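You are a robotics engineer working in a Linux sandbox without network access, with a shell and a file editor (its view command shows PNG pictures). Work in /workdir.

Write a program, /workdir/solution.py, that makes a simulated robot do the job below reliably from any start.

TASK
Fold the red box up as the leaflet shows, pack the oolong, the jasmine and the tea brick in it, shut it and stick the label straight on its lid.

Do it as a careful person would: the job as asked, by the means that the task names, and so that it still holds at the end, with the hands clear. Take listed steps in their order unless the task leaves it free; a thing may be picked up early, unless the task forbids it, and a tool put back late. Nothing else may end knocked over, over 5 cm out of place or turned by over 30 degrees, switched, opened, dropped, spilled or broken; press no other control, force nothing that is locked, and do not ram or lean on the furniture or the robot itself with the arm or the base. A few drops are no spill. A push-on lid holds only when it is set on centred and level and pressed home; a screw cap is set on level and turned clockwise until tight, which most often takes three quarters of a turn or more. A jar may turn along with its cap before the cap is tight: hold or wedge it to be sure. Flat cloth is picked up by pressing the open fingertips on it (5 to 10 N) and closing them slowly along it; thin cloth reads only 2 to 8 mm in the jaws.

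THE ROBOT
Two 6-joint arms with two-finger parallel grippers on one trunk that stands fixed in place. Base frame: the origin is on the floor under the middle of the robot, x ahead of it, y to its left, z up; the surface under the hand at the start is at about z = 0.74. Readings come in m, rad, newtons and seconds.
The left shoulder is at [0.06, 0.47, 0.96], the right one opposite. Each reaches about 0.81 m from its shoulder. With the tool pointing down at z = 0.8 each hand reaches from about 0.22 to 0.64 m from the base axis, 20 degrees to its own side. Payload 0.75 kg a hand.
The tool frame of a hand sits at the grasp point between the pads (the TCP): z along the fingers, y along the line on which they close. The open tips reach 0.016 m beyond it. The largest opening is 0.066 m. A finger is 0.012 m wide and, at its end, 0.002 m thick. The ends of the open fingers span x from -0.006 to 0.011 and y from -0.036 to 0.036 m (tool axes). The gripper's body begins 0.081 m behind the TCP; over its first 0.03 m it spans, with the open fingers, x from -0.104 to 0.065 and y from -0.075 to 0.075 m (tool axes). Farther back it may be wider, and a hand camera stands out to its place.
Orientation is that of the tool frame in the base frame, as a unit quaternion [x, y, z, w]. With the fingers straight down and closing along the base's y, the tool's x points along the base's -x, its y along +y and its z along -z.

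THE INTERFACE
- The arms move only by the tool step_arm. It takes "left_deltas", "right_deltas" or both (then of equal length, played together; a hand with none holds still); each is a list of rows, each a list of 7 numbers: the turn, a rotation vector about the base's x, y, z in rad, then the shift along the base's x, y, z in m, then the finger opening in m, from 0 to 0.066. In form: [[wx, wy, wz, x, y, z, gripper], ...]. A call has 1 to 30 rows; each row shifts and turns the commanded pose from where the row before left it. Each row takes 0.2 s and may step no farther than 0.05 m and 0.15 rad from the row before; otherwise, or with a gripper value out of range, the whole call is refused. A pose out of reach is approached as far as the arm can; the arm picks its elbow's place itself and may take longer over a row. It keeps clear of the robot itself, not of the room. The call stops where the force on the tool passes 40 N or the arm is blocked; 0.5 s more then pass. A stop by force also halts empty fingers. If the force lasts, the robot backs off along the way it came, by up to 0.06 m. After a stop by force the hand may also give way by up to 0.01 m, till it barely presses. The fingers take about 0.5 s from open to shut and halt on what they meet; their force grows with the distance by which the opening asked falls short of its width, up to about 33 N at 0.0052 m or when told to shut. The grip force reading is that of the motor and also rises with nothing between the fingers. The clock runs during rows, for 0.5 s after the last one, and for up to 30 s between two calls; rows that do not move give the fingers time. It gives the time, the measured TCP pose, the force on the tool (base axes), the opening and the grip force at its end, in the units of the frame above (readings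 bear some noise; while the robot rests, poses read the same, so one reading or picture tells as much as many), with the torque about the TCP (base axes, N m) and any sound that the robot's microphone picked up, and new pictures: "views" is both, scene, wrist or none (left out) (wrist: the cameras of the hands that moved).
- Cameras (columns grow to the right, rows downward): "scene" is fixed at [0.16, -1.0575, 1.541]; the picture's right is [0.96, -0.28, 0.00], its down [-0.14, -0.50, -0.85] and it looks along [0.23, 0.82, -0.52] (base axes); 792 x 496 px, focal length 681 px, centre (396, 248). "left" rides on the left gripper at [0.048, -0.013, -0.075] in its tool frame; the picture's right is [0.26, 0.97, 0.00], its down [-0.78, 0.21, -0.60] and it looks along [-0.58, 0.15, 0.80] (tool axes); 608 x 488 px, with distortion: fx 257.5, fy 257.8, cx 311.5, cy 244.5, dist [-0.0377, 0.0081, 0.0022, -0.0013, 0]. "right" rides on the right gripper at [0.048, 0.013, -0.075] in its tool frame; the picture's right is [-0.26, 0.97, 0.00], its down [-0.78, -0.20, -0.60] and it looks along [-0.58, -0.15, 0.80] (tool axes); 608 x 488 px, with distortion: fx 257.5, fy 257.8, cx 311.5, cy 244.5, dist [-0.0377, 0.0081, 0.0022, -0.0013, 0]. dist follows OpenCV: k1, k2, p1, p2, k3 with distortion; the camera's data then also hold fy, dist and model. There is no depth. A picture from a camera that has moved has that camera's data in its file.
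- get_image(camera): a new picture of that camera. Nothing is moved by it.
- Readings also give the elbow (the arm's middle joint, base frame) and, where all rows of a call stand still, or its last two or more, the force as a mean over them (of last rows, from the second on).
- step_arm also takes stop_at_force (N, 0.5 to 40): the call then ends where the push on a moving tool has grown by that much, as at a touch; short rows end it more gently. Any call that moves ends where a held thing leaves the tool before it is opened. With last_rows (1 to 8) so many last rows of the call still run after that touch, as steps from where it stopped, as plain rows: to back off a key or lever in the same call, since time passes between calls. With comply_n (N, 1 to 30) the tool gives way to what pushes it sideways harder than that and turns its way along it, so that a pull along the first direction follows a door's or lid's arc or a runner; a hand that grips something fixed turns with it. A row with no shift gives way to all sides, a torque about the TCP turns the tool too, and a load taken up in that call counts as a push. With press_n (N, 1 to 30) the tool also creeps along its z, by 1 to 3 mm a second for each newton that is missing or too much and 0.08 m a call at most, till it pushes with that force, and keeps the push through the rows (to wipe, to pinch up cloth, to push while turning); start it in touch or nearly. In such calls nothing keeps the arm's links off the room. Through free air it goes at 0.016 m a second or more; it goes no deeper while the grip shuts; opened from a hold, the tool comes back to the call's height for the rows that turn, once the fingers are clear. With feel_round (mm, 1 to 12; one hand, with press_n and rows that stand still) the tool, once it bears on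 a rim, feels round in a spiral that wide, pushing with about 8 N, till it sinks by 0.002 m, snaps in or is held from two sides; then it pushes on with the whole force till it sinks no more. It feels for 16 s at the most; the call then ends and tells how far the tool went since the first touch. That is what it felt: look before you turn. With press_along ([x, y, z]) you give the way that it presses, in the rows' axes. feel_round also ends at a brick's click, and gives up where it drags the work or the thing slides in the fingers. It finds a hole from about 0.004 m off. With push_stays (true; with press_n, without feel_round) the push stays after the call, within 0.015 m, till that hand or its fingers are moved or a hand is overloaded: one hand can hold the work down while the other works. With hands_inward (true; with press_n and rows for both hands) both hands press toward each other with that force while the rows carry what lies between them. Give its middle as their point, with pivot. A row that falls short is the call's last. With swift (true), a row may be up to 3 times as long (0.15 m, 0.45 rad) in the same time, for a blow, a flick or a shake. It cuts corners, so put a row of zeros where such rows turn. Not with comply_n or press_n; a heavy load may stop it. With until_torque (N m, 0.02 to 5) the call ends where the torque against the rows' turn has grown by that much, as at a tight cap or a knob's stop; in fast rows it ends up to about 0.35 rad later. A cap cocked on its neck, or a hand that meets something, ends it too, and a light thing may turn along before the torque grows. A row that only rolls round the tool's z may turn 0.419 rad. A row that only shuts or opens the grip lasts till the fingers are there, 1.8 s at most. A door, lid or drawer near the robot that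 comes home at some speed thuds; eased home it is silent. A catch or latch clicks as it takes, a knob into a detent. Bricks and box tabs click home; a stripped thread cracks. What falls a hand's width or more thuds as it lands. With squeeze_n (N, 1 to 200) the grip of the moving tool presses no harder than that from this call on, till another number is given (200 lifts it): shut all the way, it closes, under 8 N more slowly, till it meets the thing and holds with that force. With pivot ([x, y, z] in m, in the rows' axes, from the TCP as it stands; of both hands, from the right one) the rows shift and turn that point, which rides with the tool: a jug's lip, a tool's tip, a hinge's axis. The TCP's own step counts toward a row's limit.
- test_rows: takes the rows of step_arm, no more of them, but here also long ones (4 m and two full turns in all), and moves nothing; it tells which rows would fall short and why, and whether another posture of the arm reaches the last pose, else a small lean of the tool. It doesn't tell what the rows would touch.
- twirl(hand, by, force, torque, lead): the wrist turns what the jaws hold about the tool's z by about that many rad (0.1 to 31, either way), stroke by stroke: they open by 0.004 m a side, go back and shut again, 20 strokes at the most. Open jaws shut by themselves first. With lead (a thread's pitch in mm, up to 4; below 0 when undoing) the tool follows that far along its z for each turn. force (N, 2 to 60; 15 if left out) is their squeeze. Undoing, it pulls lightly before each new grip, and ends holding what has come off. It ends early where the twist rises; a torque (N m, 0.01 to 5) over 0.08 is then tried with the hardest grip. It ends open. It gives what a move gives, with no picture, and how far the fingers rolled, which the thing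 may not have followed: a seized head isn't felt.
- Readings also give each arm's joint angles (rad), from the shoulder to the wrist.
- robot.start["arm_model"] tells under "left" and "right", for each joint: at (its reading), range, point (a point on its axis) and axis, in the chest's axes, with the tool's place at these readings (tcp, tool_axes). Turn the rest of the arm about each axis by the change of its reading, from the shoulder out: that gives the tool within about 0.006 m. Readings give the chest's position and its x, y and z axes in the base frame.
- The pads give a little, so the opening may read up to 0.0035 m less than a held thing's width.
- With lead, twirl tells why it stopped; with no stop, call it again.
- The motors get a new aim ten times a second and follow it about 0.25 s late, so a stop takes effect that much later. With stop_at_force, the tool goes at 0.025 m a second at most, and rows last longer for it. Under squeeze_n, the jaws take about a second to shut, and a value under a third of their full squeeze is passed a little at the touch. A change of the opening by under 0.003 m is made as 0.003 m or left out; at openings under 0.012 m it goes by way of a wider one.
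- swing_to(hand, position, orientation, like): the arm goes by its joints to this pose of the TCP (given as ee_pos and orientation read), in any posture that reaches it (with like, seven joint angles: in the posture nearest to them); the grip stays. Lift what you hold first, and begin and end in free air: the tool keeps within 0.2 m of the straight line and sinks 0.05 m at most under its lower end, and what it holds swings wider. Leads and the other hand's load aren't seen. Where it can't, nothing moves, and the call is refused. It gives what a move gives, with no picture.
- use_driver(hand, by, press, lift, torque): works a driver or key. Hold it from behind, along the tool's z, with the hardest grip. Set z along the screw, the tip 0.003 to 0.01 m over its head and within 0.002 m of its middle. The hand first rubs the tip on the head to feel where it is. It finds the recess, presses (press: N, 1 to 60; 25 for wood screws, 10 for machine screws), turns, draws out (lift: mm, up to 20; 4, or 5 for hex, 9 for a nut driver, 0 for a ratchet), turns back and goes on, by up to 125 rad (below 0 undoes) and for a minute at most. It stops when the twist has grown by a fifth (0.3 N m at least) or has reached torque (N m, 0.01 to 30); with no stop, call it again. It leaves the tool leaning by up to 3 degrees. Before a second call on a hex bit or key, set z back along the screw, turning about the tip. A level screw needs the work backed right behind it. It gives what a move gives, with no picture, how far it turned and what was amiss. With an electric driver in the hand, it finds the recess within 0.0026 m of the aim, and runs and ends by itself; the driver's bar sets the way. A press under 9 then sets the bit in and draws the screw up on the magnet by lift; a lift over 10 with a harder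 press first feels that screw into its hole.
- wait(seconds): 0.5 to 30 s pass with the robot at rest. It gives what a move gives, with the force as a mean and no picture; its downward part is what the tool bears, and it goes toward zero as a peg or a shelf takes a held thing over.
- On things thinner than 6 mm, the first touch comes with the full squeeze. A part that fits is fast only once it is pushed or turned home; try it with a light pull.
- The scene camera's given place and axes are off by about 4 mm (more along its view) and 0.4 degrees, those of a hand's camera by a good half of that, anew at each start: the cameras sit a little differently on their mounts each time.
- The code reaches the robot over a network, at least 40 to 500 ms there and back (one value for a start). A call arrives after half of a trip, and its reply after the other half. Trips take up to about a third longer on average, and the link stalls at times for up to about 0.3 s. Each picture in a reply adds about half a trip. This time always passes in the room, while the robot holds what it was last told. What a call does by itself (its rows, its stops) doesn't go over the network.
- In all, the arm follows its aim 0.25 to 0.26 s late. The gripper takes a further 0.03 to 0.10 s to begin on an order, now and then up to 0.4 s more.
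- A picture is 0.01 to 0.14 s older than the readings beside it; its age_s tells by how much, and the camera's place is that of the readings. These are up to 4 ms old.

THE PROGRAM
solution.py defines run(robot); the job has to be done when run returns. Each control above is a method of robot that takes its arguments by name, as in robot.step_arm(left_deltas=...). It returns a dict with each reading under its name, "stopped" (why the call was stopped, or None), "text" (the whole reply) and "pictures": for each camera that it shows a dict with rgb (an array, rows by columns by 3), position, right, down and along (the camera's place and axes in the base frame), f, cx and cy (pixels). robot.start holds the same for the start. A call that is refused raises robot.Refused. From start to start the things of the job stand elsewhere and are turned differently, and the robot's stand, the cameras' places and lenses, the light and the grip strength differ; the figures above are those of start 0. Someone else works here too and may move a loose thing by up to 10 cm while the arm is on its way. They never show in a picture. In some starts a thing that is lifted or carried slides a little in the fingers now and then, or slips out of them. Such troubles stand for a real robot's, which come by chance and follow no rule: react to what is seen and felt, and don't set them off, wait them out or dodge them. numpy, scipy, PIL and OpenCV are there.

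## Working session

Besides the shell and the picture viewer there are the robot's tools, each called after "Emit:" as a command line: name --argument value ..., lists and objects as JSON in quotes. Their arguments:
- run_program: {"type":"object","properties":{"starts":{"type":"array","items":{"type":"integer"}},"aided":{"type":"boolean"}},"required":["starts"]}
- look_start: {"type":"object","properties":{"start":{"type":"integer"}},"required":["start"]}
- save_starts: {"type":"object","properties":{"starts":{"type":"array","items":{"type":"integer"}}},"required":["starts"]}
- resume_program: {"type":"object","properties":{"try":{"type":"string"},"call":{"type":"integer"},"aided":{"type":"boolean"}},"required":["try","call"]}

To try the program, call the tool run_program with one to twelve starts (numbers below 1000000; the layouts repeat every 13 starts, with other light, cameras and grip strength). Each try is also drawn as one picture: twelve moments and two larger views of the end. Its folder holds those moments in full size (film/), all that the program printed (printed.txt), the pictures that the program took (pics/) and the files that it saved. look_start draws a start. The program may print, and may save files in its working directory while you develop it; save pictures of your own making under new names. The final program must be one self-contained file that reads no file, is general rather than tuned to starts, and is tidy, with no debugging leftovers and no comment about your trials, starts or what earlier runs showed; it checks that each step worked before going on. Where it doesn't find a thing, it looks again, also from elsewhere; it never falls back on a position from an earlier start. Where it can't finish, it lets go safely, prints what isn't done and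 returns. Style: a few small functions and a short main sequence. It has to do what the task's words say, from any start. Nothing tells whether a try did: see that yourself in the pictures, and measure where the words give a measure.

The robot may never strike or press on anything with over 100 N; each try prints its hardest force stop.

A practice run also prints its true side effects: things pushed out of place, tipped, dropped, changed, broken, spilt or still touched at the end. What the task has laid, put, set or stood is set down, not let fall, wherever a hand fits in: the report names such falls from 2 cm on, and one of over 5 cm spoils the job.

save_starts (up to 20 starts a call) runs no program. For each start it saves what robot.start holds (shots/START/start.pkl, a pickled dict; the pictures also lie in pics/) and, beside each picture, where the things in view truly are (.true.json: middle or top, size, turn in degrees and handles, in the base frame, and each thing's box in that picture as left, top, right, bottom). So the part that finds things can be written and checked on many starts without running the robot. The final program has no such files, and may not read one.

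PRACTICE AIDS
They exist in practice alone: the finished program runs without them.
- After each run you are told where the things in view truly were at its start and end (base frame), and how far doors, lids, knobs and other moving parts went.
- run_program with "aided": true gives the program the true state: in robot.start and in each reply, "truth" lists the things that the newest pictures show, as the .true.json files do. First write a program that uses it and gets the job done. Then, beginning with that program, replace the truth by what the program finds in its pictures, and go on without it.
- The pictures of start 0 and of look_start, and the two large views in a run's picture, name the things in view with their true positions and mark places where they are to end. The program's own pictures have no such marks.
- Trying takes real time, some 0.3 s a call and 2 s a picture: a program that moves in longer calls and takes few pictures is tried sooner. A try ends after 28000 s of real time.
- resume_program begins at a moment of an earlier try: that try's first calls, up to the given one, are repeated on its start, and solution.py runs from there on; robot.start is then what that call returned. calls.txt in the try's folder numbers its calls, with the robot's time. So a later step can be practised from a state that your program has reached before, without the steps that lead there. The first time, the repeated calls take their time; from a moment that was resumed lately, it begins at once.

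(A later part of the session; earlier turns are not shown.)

```bash
cd /workdir && ls && cat mk.sh && wc -l core.py vis.py room.py find.py geo.py scan.py shift.py carry.py job.py dev.py && cat core.py
```

```text
an1.py
an2.py
an3.py
an4.py
an5.py
an6.py
an7.py
base.py
cal.pkl
carry.py
chk.py
core.py
dev.py
e.py
feas.py
find.py
geo.py
job.py
kin.py
mk.sh
mont.py
off.py
old
pics
pr.sh
rect.py
room.py
runs
scan.py
shift.py
shots
solution.py
start0
sv
sv.sh
t.py
t2.py
t_find.py
t_plan.py
v
vis.py
# mk.sh [extra.py|-] [checkpoint.pkl]
cat core.py vis.py room.py find.py geo.py scan.py shift.py carry.py job.py dev.py > solution.py
python3 -c "
import sys,pickle,zlib,base64
f=sys.argv[1] if len(sys.argv)>1 else None
print('RESUME='+(repr(base64.b64encode(open(f,'rb').read())) if f else 'None'))
if f: print('resume at call',pickle.loads(zlib.decompress(open(f,'rb').read()))['n'],file=sys.stderr)" $2 >> solution.py
[ -f "$1" ] && cat $1 >> solution.py
python3 -c "import ast;ast.parse(open('solution.py').read())"
  255 core.py
  129 vis.py
   88 room.py
   78 find.py
  103 geo.py
   81 scan.py
   65 shift.py
  108 carry.py
  245 job.py
  104 dev.py
 1256 total
import re
import numpy as np, time, pickle, cv2
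from scipy.spatial import KDTree
from scipy.spatial.transform import Rotation as Rot
from scipy.sparse.csgraph import dijkstra
np.set_printoptions(precision=1,suppress=True,linewidth=200)
TABLE=0.74
OPEN=0.066
UP=np.array([0,0,1.])
def rx(a): c,s=np.cos(a),np.sin(a); return np.array([[1,0,0],[0,c,-s],[0,s,c]])
def ry(a): c,s=np.cos(a),np.sin(a); return np.array([[c,0,s],[0,1,0],[-s,0,c]])
def rz(a): c,s=np.cos(a),np.sin(a); return np.array([[c,-s,0],[s,c,0],[0,0,1]])
def expm(w): return cv2.Rodrigues(np.asarray(w,float))[0]
def logm(R): return Rot.from_matrix(R).as_rotvec()
def wrap(a): return (a+np.pi)%(2*np.pi)-np.pi
def unit(v): v=np.asarray(v,float); return v/np.linalg.norm(v)
def frame(z,x):
    z=unit(z); x=np.array(x,float); x=unit(x-z*(x@z))
    return np.c_[x,np.cross(z,x),z]
def framey(z,y):
    z=unit(z); y=np.array(y,float); y=unit(y-z*(y@z))
    return np.c_[np.cross(y,z),y,z]
class Failed(Exception): pass
def cs(deg): return np.cos(np.radians(deg)),np.sin(np.radians(deg))
# ---------------------------------------------------------------- arms
L1,L2,L3,BEND=np.hypot(0.06,0.3),0.3,0.1997,np.arctan2(0.06,0.3)
TOOL=np.array([[0,0,1.],[0,1,0],[-1,0,0]])
TIP=np.array([0.0035,0,0.016])
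LO=np.array([-3.03,-1.8,0.3,-3.03,-1.8,-3.03]); HI=np.array([3.03,1.19,3.08,3.03,2.17,3.03])
def fk(side,q):
    R=rz(-side*q[0])@ry(q[1]); p=np.array([0.06,0.47*side,0.96])+R@np.array([0.06,0,0.3])
    R=R@ry(q[2]-np.pi/2); p=p+R[:,0]*L2
    R=R@rx(-side*q[3])@ry(q[4])@rx(-side*q[5]); p=p+R[:,0]*L3
    return p,R@TOOL
def ik(side,p,R,near):
    w=p-R[:,2]*L3-np.array([0.06,0.47*side,0.96])
    r=np.hypot(w[0],w[1]); c=(r*r+w[2]**2-L1*L1-L2*L2)/(2*L1*L2)
    if c>1: return None
    e=np.arccos(c)
    q0=-side*np.arctan2(w[1],w[0]); q1=np.arctan2(r,w[2])-np.arctan2(L2*np.sin(e),L1+L2*c)-BEND; q2=e+BEND
    M=(rz(-side*q0)@ry(q1+q2-np.pi/2)).T@R@TOOL.T
    b=np.arccos(np.clip(M[0,0],-1,1)); a=-side*np.arctan2(M[1,0],-M[2,0]); g=-side*np.arctan2(M[0,1],M[0,2])
    sols=[q for q in (np.array([q0,q1,q2,a,b,g]),np.array([q0,q1,q2,wrap(a+np.pi),-b,wrap(g+np.pi)])) if (q>LO).all() and (q<HI).all()]
    return min(sols,key=lambda q:np.abs(q-near).sum()) if sols else None
def levers(side,q):
    """How the fingertips move with each joint, 6 by 3."""
    def tip(q): p,R=fk(side,q); return p+R@TIP
    p=tip(q)
    return np.array([(tip(q+d*1e-4)-p)/1e-4 for d in np.eye(6)])
def _slab(*rows): return np.array([(x,y,z) for z,x0,x1,y0,y1 in rows for x in (x0,x1) for y in (y0,y1)])/1000
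FINGER=[_slab((17,-2,9.5,-1,4),(-9,-11,14.5,1,15)),_slab((-9,-11,14.5,1,15),(-45,-20,21,3,34),(-66,-20,21,3,36))]
SAG=np.array([0,0.035,0.04,0.06,0.012,0])
STIFF=np.array([43,265,227,10.4,37.1,10.4])
class Arm:
    def __init__(s,rig,name,side):
        s.rig,s.name,s.side=rig,name,side
        s.block=slice(0,15) if side>0 else slice(15,30)
        s.read(rig.robot.start)
        s.cmd=fk(side,s.q+SAG*levers(side,s.q)[:,2])
        s.dead=np.array([3,17,6.5,4,4,4])*1e-3; s.bias=np.zeros(6); s.way=np.zeros(6)
        s.aim=s.q.copy(); s.lead=s.q.copy(); s.grip=OPEN; s.push=np.zeros(3); s.load=0.; s.adrift=False
    def read(s,r):
        s.q=np.delete(r[s.name+'_joint angles'],2); s.width=r[s.name+'_gripper_width']; s.force=np.array(r[s.name+'_wrist_force']); s.torque=np.array(r.get(s.name+'_ft_torque',[0,0,0]))
    def tool(s,q,x=None):
        c=(s.rig.x if x is None else x)[s.block]; p,R=fk(s.side,q+c[:6])
        return p+c[6:9],R
    def tip(s,q=None):
        p,R=s.tool(s.q if q is None else q)
        return p+R@TIP,R
    def solve(s,p,R,near=None):
        c=s.rig.x[s.block]; q=ik(s.side,p-R@TIP-c[6:9],R,s.aim if near is None else near)
        return None if q is None else q-c[:6]
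    def plan(s,poses,step,turn,joint):
        """Joint aims and openings, one a row, through the given fingertip poses."""
        out=[]; q=s.aim; g0=s.grip; F0=s.push
        for pose in poses:
            p,R=pose[:2]; g=pose[2] if len(pose)>2 and pose[2] is not None else g0; F=np.array(pose[3],float) if len(pose)>3 else np.zeros(3); p0,R0=s.tip(q); w=logm(R@R0.T)
            end=s.solve(p,R,pose[4] if len(pose)>4 else q)
            if end is None: raise Failed(f'the {s.name} hand cannot reach {np.round(p*1000)}')
            if joint:
                n=int(np.ceil(max(np.abs(end-q)[:3].sum()*0.5/step,np.abs(end-q)[3:].max()/0.15,1)))
                fine=[s.tip(q+(end-q)*f) for f in np.linspace(0,1,n+1)]
                n=int(np.ceil(n*max(1,max(np.linalg.norm(logm(a[1]@b[1].T)) for a,b in zip(fine,fine[1:]))/turn)))
                qs=[q+(end-q)*(k+1)/n for k in range(n)]
            else:
                n=int(np.ceil(max(np.linalg.norm(p-p0)/step,np.linalg.norm(w)/turn,np.linalg.norm(F-F0)/3,1e-3))); qs=[]
                for k in range(n):
                    f=(k+1)/n; q=s.solve(p0+(p-p0)*f,expm(w*f)@R0,q)
                    if q is None: raise Failed(f'the {s.name} hand cannot get to {np.round(p*1000)}')
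                    qs.append(q)
            out+=[(a,g0+(g-g0)*(k+1)/n,F0+(F-F0)*(k+1)/n) for k,a in enumerate(qs)]; q=qs[-1]; g0=g; F0=F
        return out
    def follow(s,q,poses):
        """The joint angles along the poses from q on, or None where the wrist cannot follow them."""
        qs=[q]
        for a,b in zip(poses,poses[1:]):
            w=logm(b[1]@a[1].T); n=int(np.linalg.norm(w)/.12)+1
            for f in np.arange(1,n+1)/n:
                qs.append(s.solve(a[0]+f*(b[0]-a[0]),expm(f*w)@a[1],qs[-1]))
                if qs[-1] is None or np.abs(qs[-1]-qs[-2]).max()>1: return None
        qs=np.array(qs)
        return qs if (qs>LO).all() and (qs<HI).all() else None
    def postures(s,poses):
        q=s.solve(*poses[0][:2])
        return [] if q is None else [qs for qs in (s.follow(q,poses),s.follow(flipped(q),poses)) if qs is not None]
    def posture(s,poses):
        """Joint angles for the first pose from which the wrist can follow the rest without turning over."""
        options=s.postures(poses)
        if not options: raise Failed(f'the {s.name} hand cannot make the move from {np.round(poses[0][0]*1000)}')
        return min(options,key=lambda qs:np.abs(qs[0]-s.aim).sum()+3*(qs[0,4]<0)+20*max(0,np.abs(qs[:,[3,5]]).max()-2.75))[0]
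    def swing(s,q):
        """By the joints to q, which also gives the arm a known command again."""
        J=levers(s.side,q); s.way=np.sign(q-s.q); p,R=fk(s.side,q+SAG*J[:,2]+s.bias+s.dead*s.way)
        r=s.rig.robot.swing_to(hand=s.name,position=p.tolist(),orientation=Rot.from_matrix(R).as_quat().tolist(),like=np.insert(q,2,0).tolist())
        s.read(r); s.cmd,s.aim,s.lead,s.push,s.adrift=(p,R),q.copy(),q.copy(),np.zeros(3),False
        if r['stopped']: s.resync(); raise Failed(f'the {s.name} hand met something on its way')
    def row(s,q,g,F):
        """One row of step_arm, led by the joints' friction and sag."""
        J=levers(s.side,q); lead=q+J@F/STIFF
        s.way=np.clip(s.way+(lead-s.lead)/0.0015,-1,1); s.aim,s.lead,s.grip,s.push=q,lead,g,F
        p,R=fk(s.side,lead+SAG*J[:,2]+s.bias+s.dead*s.way)
        w,d=logm(R@s.cmd[1].T),p-s.cmd[0]
        w*=min(1,0.149/max(np.linalg.norm(w),1e-9)); d*=min(1,0.049/max(np.linalg.norm(d),1e-9))
        s.cmd=(s.cmd[0]+d,expm(w)@s.cmd[1])
        return [*w,*d,float(np.clip(g,0,OPEN))]
    def resync(s):
        s.cmd=fk(s.side,s.q+SAG*levers(s.side,s.q)[:,2]); s.aim=s.q.copy(); s.lead=s.q.copy(); s.push=np.zeros(3); s.way[:]=0; s.adrift=True
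    def learn(s):
        if s.adrift: return
        e=s.aim-s.q
        if np.abs(e[[3,5]]).max()>0.025 and abs(s.q[4])<0.45: e[[3,5]]=0
        e=np.clip(e,-0.015,0.015)*(np.abs(s.way)>0.99)
        s.bias+=0.6*e; s.dead=np.clip(s.dead+0.2*e*s.way,0.001,0.025)
    def at(s,u,v,w): return s.rig.at(-s.side*u,v,w)
    def dir(s,u,v,w): return s.rig.box()[0]@unit([-s.side*u,v,w])
    def pose(s,point,back,camera,grip=None,push=(0,0,0)):
        return s.at(*point),frame(-s.dir(*back),s.dir(*camera)),grip,s.dir(*push)*np.linalg.norm(push) if any(push) else np.zeros(3)
    def error(s): return s.tip()[0]-s.tip(s.aim)[0]
class Rig:
    def __init__(s,robot):
        s.robot=robot; s.reply=robot.start
        arm=[0.02,0.01,0.012,0.045,0.025,0.04]+[0.004]*3+[0.0025]*3+[0.003]*3
        s.x=np.zeros(39); s.P=np.diag(np.array(arm*2+[0.006]*3+[0.006]*3+[0.02,0.02,0.1])**2)
        s.left,s.right=Arm(s,'left',1),Arm(s,'right',-1); s.arms=(s.left,s.right)
        s.ang={}; s.fixed={}; s.things={}; s.clicks=0; s.goal=None
    def other(s,a): return s.left if a is s.right else s.right
    def call(s,rows,**options):
        """One step_arm call; returns why it was stopped, if it was."""
        reply=s.robot.step_arm(views='none',**{a.name+'_deltas':r for a,r in rows.items()},**options)
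        s.clicks+='click' in reply['text']
        for a in s.arms:
            a.read(reply)
            if reply['stopped'] and a in rows: a.resync()
            if abs(a.q[3]-a.aim[3])>2.4: a.aim,a.lead=flipped(a.aim),flipped(a.lead)
        return reply['stopped']
    def move(s,paths,step=0.025,turn=0.11,joint=False,free=True,hold=0,**options):
        """Take the fingertips through poses (point, axes, opening, push); free says that they touch nothing."""
        plans={a:a.plan(p if isinstance(p,list) else [p],step,turn,joint) for a,p in paths.items()}
        done,n=0,max(map(len,plans.values()))+hold
        while done<n:
            end=min(n,done+30)
            why=s.call({a:[a.row(*p[min(i,len(p)-1)]) for i in range(done,end)] for a,p in plans.items()},**options)
            if why and ('left the tool' not in why or any(a.load for a in plans)): raise Failed(why)
            done=done+max(1,int(re.search(r'row (\d+)',why)[1])) if why else end
        if free:
            for a in plans: a.learn()
    def settle(s,a,tol=0.0012,tries=3):
        for _ in range(tries):
            if np.linalg.norm(a.error())<tol: break
            e=a.aim-a.q; a.way=np.where(np.abs(e)>0.0015,np.sign(e),a.way*0.5)
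            s.call({a:[a.row(a.aim,a.grip,a.push)]}); a.learn()
    # ------------------------------------------------------------ seeing
    def box(s,x=None):
        b=(s.x if x is None else x)[36:]
        return rz(b[2]),np.array([b[0],b[1],TABLE+CARD/2])
    def at(s,u,v,w=0.):
        R,t=s.box()
        return t+R@np.array([u,v,w])/1000-UP*CARD/2
    def local(s,p):
        R,t=s.box()
        return (p-t+UP*CARD/2)@R*1000
    def camera(s,view,x):
        if view.arm is None: return view.p0+x[30:33],expm(x[33:36])@view.R0
        a=view.arm; c=x[a.block]; p0,R0=fk(a.side,view.q); p,R=a.tool(view.q,x)
        return p+R@((view.p0-p0)@R0+c[9:12]),R@expm(c[12:15])@R0.T@view.R0
    def look(s,arm=None,pic=None):
        name=arm.name if arm else 'scene'
        if pic is None:
            pic=s.robot.get_image(camera=name)['pictures'][name]
        v=View(pic); v.arm=arm; v.q=arm.q.copy() if arm else None; v.p0,v.R0=v.p,v.R
        v.p,v.R=s.camera(v,s.x)
        if arm:
            p,R=arm.tool(v.q)
            for k in (1,-1):
                for part in FINGER:
                    hull=cv2.convexHull(v.project(p+((part+[0,arm.width/2,0])*[1,k,1])@R.T).astype(np.int32))
                    cv2.fillConvexPoly(v.hidden,hull,1)
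        v.classify(); shade(v)
        return v
    def match(s,views,box,ang):
        """How much of the red in the views a box in this place and fold accounts for."""
        poses=panel_poses(ang); R,t=s.box(np.r_[s.x[:36],box])
        return np.mean([(v.kind*cover(v,v.R.T@R,(t-v.p)@v.R,poses)).sum()/max((v.kind>0).sum(),200) for v in views])
    def search(s,views,box,free,reach):
        names=list(free); x=np.r_[box,[s.ang.get(n,0.) for n in names]]; x0=x.copy(); spread=np.array([free[n] for n in names],float)
        def score(x): return s.match(views,x[:3],{**s.ang,**dict(zip(names,x[3:]))})-0.002*np.sum(((x-x0)[3:]/spread)**2)
        step=np.r_[reach,reach,reach/0.12,spread]; best=score(x)
        while step[0]>0.0008:
            start=x
            for d in np.diag(step):
                for y in (x+d,x-d):
                    c=score(y)
                    if c>best: x,best=y,c; break
            if x is start: step/=2
            elif (c:=score(2*x-start))>best: x,best=2*x-start,c
        return best,x[:3],dict(zip(names,x[3:]))
    def jacobian(s,fun):
        y=fun(s.x)
        return y,np.stack([(fun(s.x+d*1e-5)-y)/1e-5 for d in np.eye(len(s.x))],1)
    def update(s,H,S,dy,C):
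        K=s.P@H.T@np.linalg.inv(S); s.x=s.x+K@dy; s.P=s.P-K@(S-C)@K.T
    def loosen(s,shift,turn):
        s.P[36:,36:]+=np.diag([shift,shift,turn])**2
    def track(s,view,free={},commit=True):
        view.p,view.R=s.camera(view,s.x); Rb,tb=s.box()
        A0,o0=view.R.T@Rb,(tb-view.p)@view.R
        def rel(x):
            (p,R),(Rb,tb)=s.camera(view,x),s.box(x); D=R.T@Rb@A0.T
            return np.r_[logm(D),(tb-p)@R-D@o0]
        _,H=s.jacobian(rel)
        S=H@s.P@H.T+np.diag([0.005]*3+[0.0008]*3 if view.arm else [0.0003]*3+[0.0003]*3)**2
        f=fit_box(view,A0,o0,S,s.ang,free)
        if f and commit and f['n']>=30:
            s.update(H,S,f['x'][:6],f['cov'][:6,:6]); s.ang=f['ang']; view.p,view.R=s.camera(view,s.x)
        return f
    def fit_fingers(s,view):
        a=view.arm; f=np.linspace(.15,.85,8)[:,None]; P=[]; side=[]
        for k in (1,-1):
            A,B=np.array([8.4,32.4*k,16]),np.array([-1,32.4*k,16]); O=A+[0,2.9*k,0]
            for p,q in ((O+[5.1,10.7*k,-25],O),(A,B),(B,B+[-9.2,2.6*k,-25])): P.append(p+f*(q-p)); side.append(k)
        P=np.array(P)/1000
        def pixels(x):
            p,R=a.tool(view.q,x); c,Rc=s.camera(view,x)
            return view.pix((p+P@R.T-c)@Rc)
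        px=pixels(s.x); t=px[:,-1]-px[:,0]; t*=(np.array(side)/np.linalg.norm(t,axis=1))[:,None]
        N=np.repeat(np.c_[-t[:,1],t[:,0]],len(f),0); px=px.reshape(-1,2)
        y,H=s.jacobian(lambda x:(pixels(x).reshape(-1,2)*N).sum(1)); S0=H@s.P@H.T; r=np.zeros(len(y))
        for reach in (22,12,6,3):
            d=np.arange(-reach,reach+.1,.5); L=px[:,None]+N[:,None]*(r[:,None]+d)[...,None]
            b0,b1=sample(view.bright,L-N[:,None]),sample(view.bright,L+N[:,None]); sc=(b1-b0)*(b0<90)
            z=r+d[sc.argmax(1)]
            for c in (reach,reach/2,reach/4):
                noise=np.diag(np.where(sc.max(1)>12,1.+(c/3)**2,1e6)*(1+((z-r)/c)**2)**2); r=S0@np.linalg.solve(S0+noise,z)
        K=s.P@H.T@np.linalg.inv(S0+noise); s.x=s.x+K@z; s.P=s.P-K@H@s.P
        return int((np.abs(z-r)<1).sum())
```

```bash
cd /workdir && cat vis.py room.py
```

```text
# ---------------------------------------------------------------- the blank
CARD=0.0026
def _mirror(poly): return [(-u,v) for u,v in poly][::-1]
def _sym(half): return half+_mirror(half)
def _flip(poly): return [(u,-v) for u,v in poly][::-1]
_EAR=[(90,54.5),(135,54.5),(138.5,58),(138.5,85),(114,100),(90,101)]
_SIDE={'outer':('base',93.3,[(93.3,-52.7),(144.3,-52.7),(144.3,52.7),(93.3,52.7)]),
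       'top':('outer',144.3,[(144.3,-49.7),(151,-49.5),(151,49.5),(144.3,49.7)]),
       'inner':('top',151,[(151,-49.5),(201,-46.5),(201,46.5),(151,49.5)]),
       'bear':('back',90,_EAR),'fear':('front',90,_flip(_EAR)),
       'wing':('lid',82.5,[(82.5,105),(94,109.5),(108,121.5),(118,135),(126,150),(126,184),(82.5,198)])}
PANELS={'base':(None,None,None,_sym([(93.3,-51.5),(93.3,51.5)])),
        'front':('base',(0,-51.5),(-1,0,0),_sym([(0,-92),(7.8,-95.2),(11,-103),(90,-103),(90,-51.5)])),
        'back':('base',(0,51.5),(1,0,0),_sym([(90,51.5),(90,102.1)])),
        'lid':('back',(0,102.1),(1,0,0),_sym([(82.5,102.1),(82.5,202)])),
        'tuck':('lid',(0,202),(1,0,0),_sym([(78.5,202),(78.5,229.5),(76,239),(69,246.5),(58.5,249.5)]))}
for _n,(_p,_u,_poly) in _SIDE.items():
    for _s,_k in ((1,'R'),(-1,'L')):
        PANELS[_n+_k]=(_p+_k if _p in _SIDE else _p,(_s*_u,0),(0,-_s,0),_poly if _s>0 else _mirror(_poly))
def panel_poses(ang):
    T={}
    for n,(par,piv,axis,_) in PANELS.items():
        if par is None: T[n]=(np.eye(3),np.zeros(3)); continue
        Rp,tp=T[par]; a=np.radians(ang.get(n,0.)); R=rx(a*axis[0]) if axis[0] else ry(a*axis[1]); c=np.array([*piv,0])/1000
        T[n]=(Rp@R,tp+Rp@(c-R@c))
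    return T
def _samples(step=4.):
    S=[]
    for k,(n,(_,_,_,poly)) in enumerate(PANELS.items()):
        P=np.array(poly,float)
        for a,b in zip(P,np.roll(P,-1,0)):
            L=np.linalg.norm(b-a)
            if L<3: continue
            m=max(1,int(L/step)); t=(b-a)/L
            for f in (np.arange(m)+.5)/m: S.append([k,*((a+f*(b-a))/1000),*t])
    return np.array(S)
SAMPLES=_samples(); SK=SAMPLES[:,0].astype(int)
def model_points(ang):
    T=panel_poses(ang); Rs=np.array([T[n][0] for n in PANELS])[SK]; ts=np.array([T[n][1] for n in PANELS])[SK]
    return ts+np.einsum('nij,nj->ni',Rs[:,:,:2],SAMPLES[:,1:3]),np.einsum('nij,nj->ni',Rs[:,:,:2],SAMPLES[:,3:5]),Rs[:,:,2]
class View:
    def __init__(s,pic):
        s.rgb=np.asarray(pic['rgb']); s.p=np.array(pic['position'],float)
        U,_,Vt=np.linalg.svd(np.array([pic['right'],pic['down'],pic['along']]).T); s.R=U@Vt
        s.f=np.array([pic['f'],pic.get('fy',pic['f'])]); s.c=np.array([pic['cx'],pic['cy']])-0.5; s.dist=pic.get('dist',[0]*5)
        s.h,s.w=s.rgb.shape[:2]
        im=cv2.GaussianBlur(s.rgb.astype(np.float32),(0,0),0.8); s.im=im
        r,g,b=np.moveaxis(im+6,2,0)
        s.redness=np.log(r/g)-0.35*np.log(g/b)
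        s.bright=im.max(2); s.hidden=np.zeros((s.h,s.w),np.uint8)
    def classify(s):
        kind=np.where(s.redness>0.43,1.,np.where(s.bright>70,-1.,0.))*(s.bright>42)*(s.hidden==0)
        s.kind=cv2.resize(kind.astype(np.float32),(s.w//4,s.h//4),interpolation=cv2.INTER_AREA)
    def pix(s,Q):
        z=np.maximum(Q[...,2],0.005); x=Q[...,0]/z; y=Q[...,1]/z; k1,k2,p1,p2,_=s.dist
        r=np.minimum(x*x+y*y,4.); g=1+k1*r+k2*r*r
        cx,cy=np.clip(x,-2,2),np.clip(y,-2,2)
        return np.stack([x*g+2*p1*cx*cy+p2*(r+2*cx*cx),y*g+p1*(r+2*cy*cy)+2*p2*cx*cy],-1)*s.f+s.c
    def project(s,P): return s.pix((np.asarray(P)-s.p)@s.R)
    def rays(s,px):
        px=np.asarray(px,float).reshape(-1,2); t=(px-s.c)/s.f; x=t.copy()
        for _ in range(6): x+=t-(s.pix(np.c_[x,np.ones(len(x))])-s.c)/s.f
        return np.c_[x,np.ones(len(x))]@s.R.T
    def on_plane(s,px,z):
        d=s.rays(px); return s.p+d*((z-s.p[2])/d[:,2])[:,None]
def sample(img,px):
    return cv2.remap(img,px[...,0].astype(np.float32),px[...,1].astype(np.float32),cv2.INTER_LINEAR,borderMode=cv2.BORDER_REPLICATE)
def silhouette(view,Q,N):
    m=np.zeros((view.h,view.w),np.uint8)
    for side in (-1,0,1):
        q=Q+side*N*CARD/2; px=np.clip(view.pix(q)*8,-1e5,1e5).astype(np.int32)
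        for k in range(len(PANELS)):
            a=px[(SK==k)&(q[:,2]>0.01)]
            if len(a)>2: cv2.fillPoly(m,[a],1,shift=3)
    return m
def edge_matches(view,A,o,ang,reach):
    P,T,N=model_points(ang); Q,T,N=P@A.T+o,T@A.T,N@A.T
    px=view.pix(Q); t=view.pix(Q+T*1e-3)-px; t/=np.linalg.norm(t,axis=1)[:,None]+1e-9
    n=np.c_[t[:,1],-t[:,0]]
    n*=-np.sign(((view.pix(Q+np.cross(N,T)*1e-3)-px)*n).sum(1))[:,None]
    side=np.sign(((view.pix(Q+N*1e-3)-px)*n).sum(1))
    px=view.pix(Q+side[:,None]*N*CARD/2)
    i=np.flatnonzero((Q[:,2]>0.02)&(px>3).all(1)&(px<[view.w-4,view.h-4]).all(1))
    if len(i): i=i[sample(silhouette(view,Q,N).astype(np.float32),px[i,None]+n[i,None]*np.array([2.2,3.5,5.])[:,None]).max(1)<0.3]
    if len(i)==0: return i,side[i],n[i],px[i]
    d=np.arange(-reach-4,reach+4.1,1.); line=px[i,None]+n[i,None]*d[:,None]
    red=sample(view.redness,line)
    lit=(sample(view.bright,line)>42)&(sample(view.hidden,line)==0)&(line>0).all(2)&(line<[view.w-1,view.h-1]).all(2)
    a,b=red[:,:-8],red[:,8:]; slope=np.maximum(red[:,3:-5]-red[:,5:-3],0)
    good=(np.maximum(a,red[:,2:-6])>0.5)&(np.minimum(b,red[:,6:-2])<0.36)&(a>0.36)&lit[:,:-8]&lit[:,8:]
    score=np.where(good,slope/(1+(d[4:-4]/reach)**2),0)
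    j=score.argmax(1); found=score.max(1)>0.04
    w=np.where(np.abs(np.arange(score.shape[1])-j[:,None])<=2,slope**2,0)+1e-12
    off=(w*d[4:-4]).sum(1)/w.sum(1)
    i,off=i[found],off[found]
    return i,side[i],n[i],px[i]+n[i]*off[:,None]
def fit_box(view,A0,o0,S,ang,free):
    """Box pose in the camera's axes and the free fold angles, from the red outline."""
    names=list(free); x=np.zeros(6+len(names)); prior=np.zeros((len(x),len(x)))
    prior[:6,:6]=np.linalg.inv(S); prior[6:,6:]=np.diag([free[n]**-2. for n in names]); eps=np.r_[[1e-5]*6,[1e-3]*len(names)]
    def state(x):
        D=expm(x[:3])
        return D@A0,D@o0+x[3:6],{**ang,**{n:ang.get(n,0)+x[6+k] for k,n in enumerate(names)}}
    for reach in (36,28,20,14,10,7,5,4,3):
        i,side,n,tgt=edge_matches(view,*state(x),reach)
        if len(i)<12: return None
        def res(x):
            A,o,a=state(x); P,_,N=model_points(a)
            return ((view.pix((P[i]+side[:,None]*N[i]*CARD/2)@A.T+o)-tgt)*n).sum(1)
        r0=res(x); J=np.stack([(res(x+d)-r0)/e for e,d in zip(eps,np.diag(eps))],1); dx=np.zeros(len(x))
        for it in range(5):
            c=max(0.8,reach/(2+it)); w=1/(1+((r0+J@dx)/c)**2)**2/(c*c*8)
            H=J.T@(J*w[:,None])+prior; dx=-np.linalg.solve(H,J.T@(w*r0)+prior@x)
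        x=x+dx; r=r0+J@dx
    A,o,a=state(x); cov=np.linalg.inv(H)
    return dict(A=A,o=o,ang=a,n=int((np.abs(r)<1.5).sum()),rms=float(np.sqrt(np.mean(np.minimum(r*r,4)))),cov=cov,x=x,sd={n:cov[6+k,6+k]**.5 for k,n in enumerate(names)})
def _corners(poly,step=20.):
    P=np.array(poly,float)
    return np.vstack([np.linspace(a,b,int(np.linalg.norm(b-a)/step)+1,endpoint=False) for a,b in zip(P,np.roll(P,-1,0))])/1000
CORNERS={n:_corners(p[3]) for n,p in PANELS.items()}
def cover(view,A,o,poses):
    """The box as this view would show it, at a quarter of the picture's size."""
    m=np.zeros(view.kind.shape,np.uint8)
    Q=np.vstack([CORNERS[n]@R[:,:2].T+t for n,(R,t) in poses.items()])@A.T+o
    px=np.clip((view.pix(Q)-1.5)*2,-1e5,1e5).astype(np.int32); k=0
    for C in CORNERS.values():
        a=px[k:k+len(C)][Q[k:k+len(C),2]>0.01]; k+=len(C)
        if len(a)>2: cv2.fillPoly(m,[a],1,shift=3)
    return m
# ---------------------------------------------------------------- keeping clear
def grid(lo,hi,step):
    return np.stack(np.meshgrid(*[np.linspace(a,b,int((b-a)/step)+2 if b>a else 1) for a,b in zip(lo,hi)],indexing='ij'),-1).reshape(-1,len(lo))
def _sheet(poly):
    P=np.array(poly,np.float32); inner=[p for p in grid(P.min(0),P.max(0),16) if cv2.pointPolygonTest(P,tuple(map(float,p)),True)>4]
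    return np.vstack([_corners(poly,8.),np.reshape(inner,(-1,2))/1000])
SHEETS={n:_sheet(p[3]) for n,p in PANELS.items()}
CUBE=grid((-1,-1,-1),(1,1,1),3)
def hand_parts(side,width):
    """Middles and half sizes of the blocks that enclose a hand, in its tool axes; the fingers come last."""
    h=width*500
    B=[(-22,22,-75,75,-105,-81),(-28,28,-32,32,-215,-105),(-104,-22,-22,22,-135,-84),(22,65,-13*side-14,-13*side+14,-98,-70)]
    for x0,x1,t,z0,z1 in ((-20,20,34,-81,-55),(-16,17,26,-55,-30),(-12,15,17,-30,-9),(-7,12,10,-9,6),(-3,10,4,6,16)):
        B+=[(x0,x1,h,h+t,z0,z1),(x0,x1,-h-t,-h,z0,z1)]
    B=np.reshape(B,(-1,3,2))/1000
    return B.mean(2),np.ptp(B,axis=2)/2
def hand_points(a,q,width):
    p,R=a.tool(q); mid,half=hand_parts(a.side,width)
    return p+np.vstack([m+grid(-h,h,.022) for m,h in zip(mid,half)])@R.T
def box_points(g,ang,skip=()):
    Rb,tb=g.box()
    P=[SHEETS[n]@R[:,:2].T+t for n,(R,t) in panel_poses(ang).items() if n not in skip and (R[2,2]<.999 or t[2]>.002)]
    return np.vstack([np.zeros((0,3)),*P])@Rb.T+tb
def gaps(a,q,width,points):
    """How far each block of the hand stays from the points, the table and the robot's own platform."""
    p,R=a.tool(q); mid,half=hand_parts(a.side,width)
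    L=(points-p)@R; L=L[(np.abs(L+[.02,0,.1])<[.15,.14,.18]).all(1)]
    C=p+(mid[:,None]+half[:,None]*CUBE)@R.T
    d=np.minimum(C[...,2]-TABLE,np.maximum(C[...,0]-.17,C[...,2]-.84)).min(1)
    if len(L): d=np.minimum(d,np.linalg.norm(np.maximum(np.abs(L[:,None]-mid)-half,0),axis=2).min(0))
    return np.minimum(d,.06)
def obstacles(g,a):
    b=g.other(a)
    return np.vstack([box_points(g,g.ang),hand_points(b,b.q,b.width),*g.fixed.values()])
def flipped(q): return np.r_[q[:3],wrap(q[3]+np.pi),-q[4],wrap(q[5]+np.pi)]
def turns_over(qa,qb): return qa[4]*qb[4]<0 or (min(abs(qa[4]),abs(qb[4]))<.25 and abs(qa[3]-qb[3])>.5)
def route(g,a,goal,width):
    """The shortest chain of joint moves to goal, by way of raised poses, that keeps clear of everything."""
    points=obstacles(g,a); width=max(width,a.grip)
    def gap(q):
        d=gaps(a,q,width,points).min(); p=a.tip(q)[0]
        return min(d,p[2]-TABLE-.03,np.linalg.norm(points-p,axis=1).min()-a.load) if a.load else d
    nodes=[a.aim,goal]
    for q in (a.aim,goal):
        p,R=a.tip(q); home=unit([.06-p[0],.47*a.side-p[1],0])
        nodes+=[a.solve(p+d,R,q) for d in (UP*.05,UP*.12,-R[:,2]*.07,UP*.08+home*.08,UP*.16+home*.12)]
    nodes+=[np.array([q0,-.1,1.5,0,q4,0]) for q0 in (.4,.8) for q4 in (1.2,.5,-.5)]
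    nodes+=[np.r_[.6,-.1,1.4,q[3:]] for q in (a.aim,goal)]
    nodes=[q for q in nodes if q is not None]; room=[gap(q) for q in nodes]
    def free(i,j):
        qa,qb=nodes[i],nodes[j]; n=int(np.abs(qb-qa)@[30,30,20,10,12,6])+2
        want=.04 if turns_over(qa,qb) else .022
        return all(gap(qa+(qb-qa)*k/n)>min(want,room[i]+.002*k,room[j]+.002*(n-k))-.004 for k in range(1,n))
    N=np.array(nodes); cost=np.abs(N[:,None]-N)@[3,3,2,1,1,.5]+.3
    cost[:,[k>1 and d<.022 for k,d in enumerate(room)]]=np.inf; known=set()
    while True:
        length,before=dijkstra(np.where(np.isfinite(cost),cost,0),indices=0,return_predecessors=True)
        if np.isinf(length[1]): raise Failed(f'the {a.name} hand finds no free way')
        chain=[1]
        while chain[0]: chain.insert(0,before[chain[0]])
        for step in zip(chain,chain[1:]):
            if step not in known and not free(*step): cost[step]=np.inf; break
            known.add(step)
        else: return [nodes[k] for k in chain[1:]]
def travel(g,a,pose,then=()):
    """Through free air to a pose, in a posture from which the hand can go on to the poses in then."""
    goal=a.posture([pose,*then]); width=a.grip if pose[2] is None else pose[2]; way=[]
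    def run():
        if way: g.move({a:[(*a.tip(q),width,np.zeros(3),q) for q in way]},step=.045,turn=.14,joint=True)
        way.clear()
    for q in route(g,a,goal,width):
        if a.adrift or turns_over(way[-1] if way else a.aim,q): run(); a.swing(q)
        else: way.append(q)
    if not way and abs(a.grip-width)>.002: way.append(goal)
    run()
def ease(qs):
    """Degrees that the joints keep from their limits, a straight elbow and a straight wrist."""
    d=np.degrees(qs)
    return min(d[:,2].min()-40,np.abs(d[:,4]).min()-10,(np.degrees(HI)-d)[:,[1,2,4]].min()*1.5,(d-np.degrees(LO))[:,4].min()*1.5,172-np.abs(d[:,[3,5]]).max())
def merit(a,poses,points):
    """The least margin, in mm or degrees, with which the hand can go through the poses."""
    options=a.postures(poses)
    if not options: return -50.
    qs=max(options,key=ease); q=qs[0]; least=ease(qs)
    for pose in poses:
        q=a.solve(*pose[:2],q); d=gaps(a,q,pose[2] or 0,points)*1000
        least=min(least,d[:4].min()-4,d[4:-4].min()+8,d[-4:].min()+14)
    return least
```

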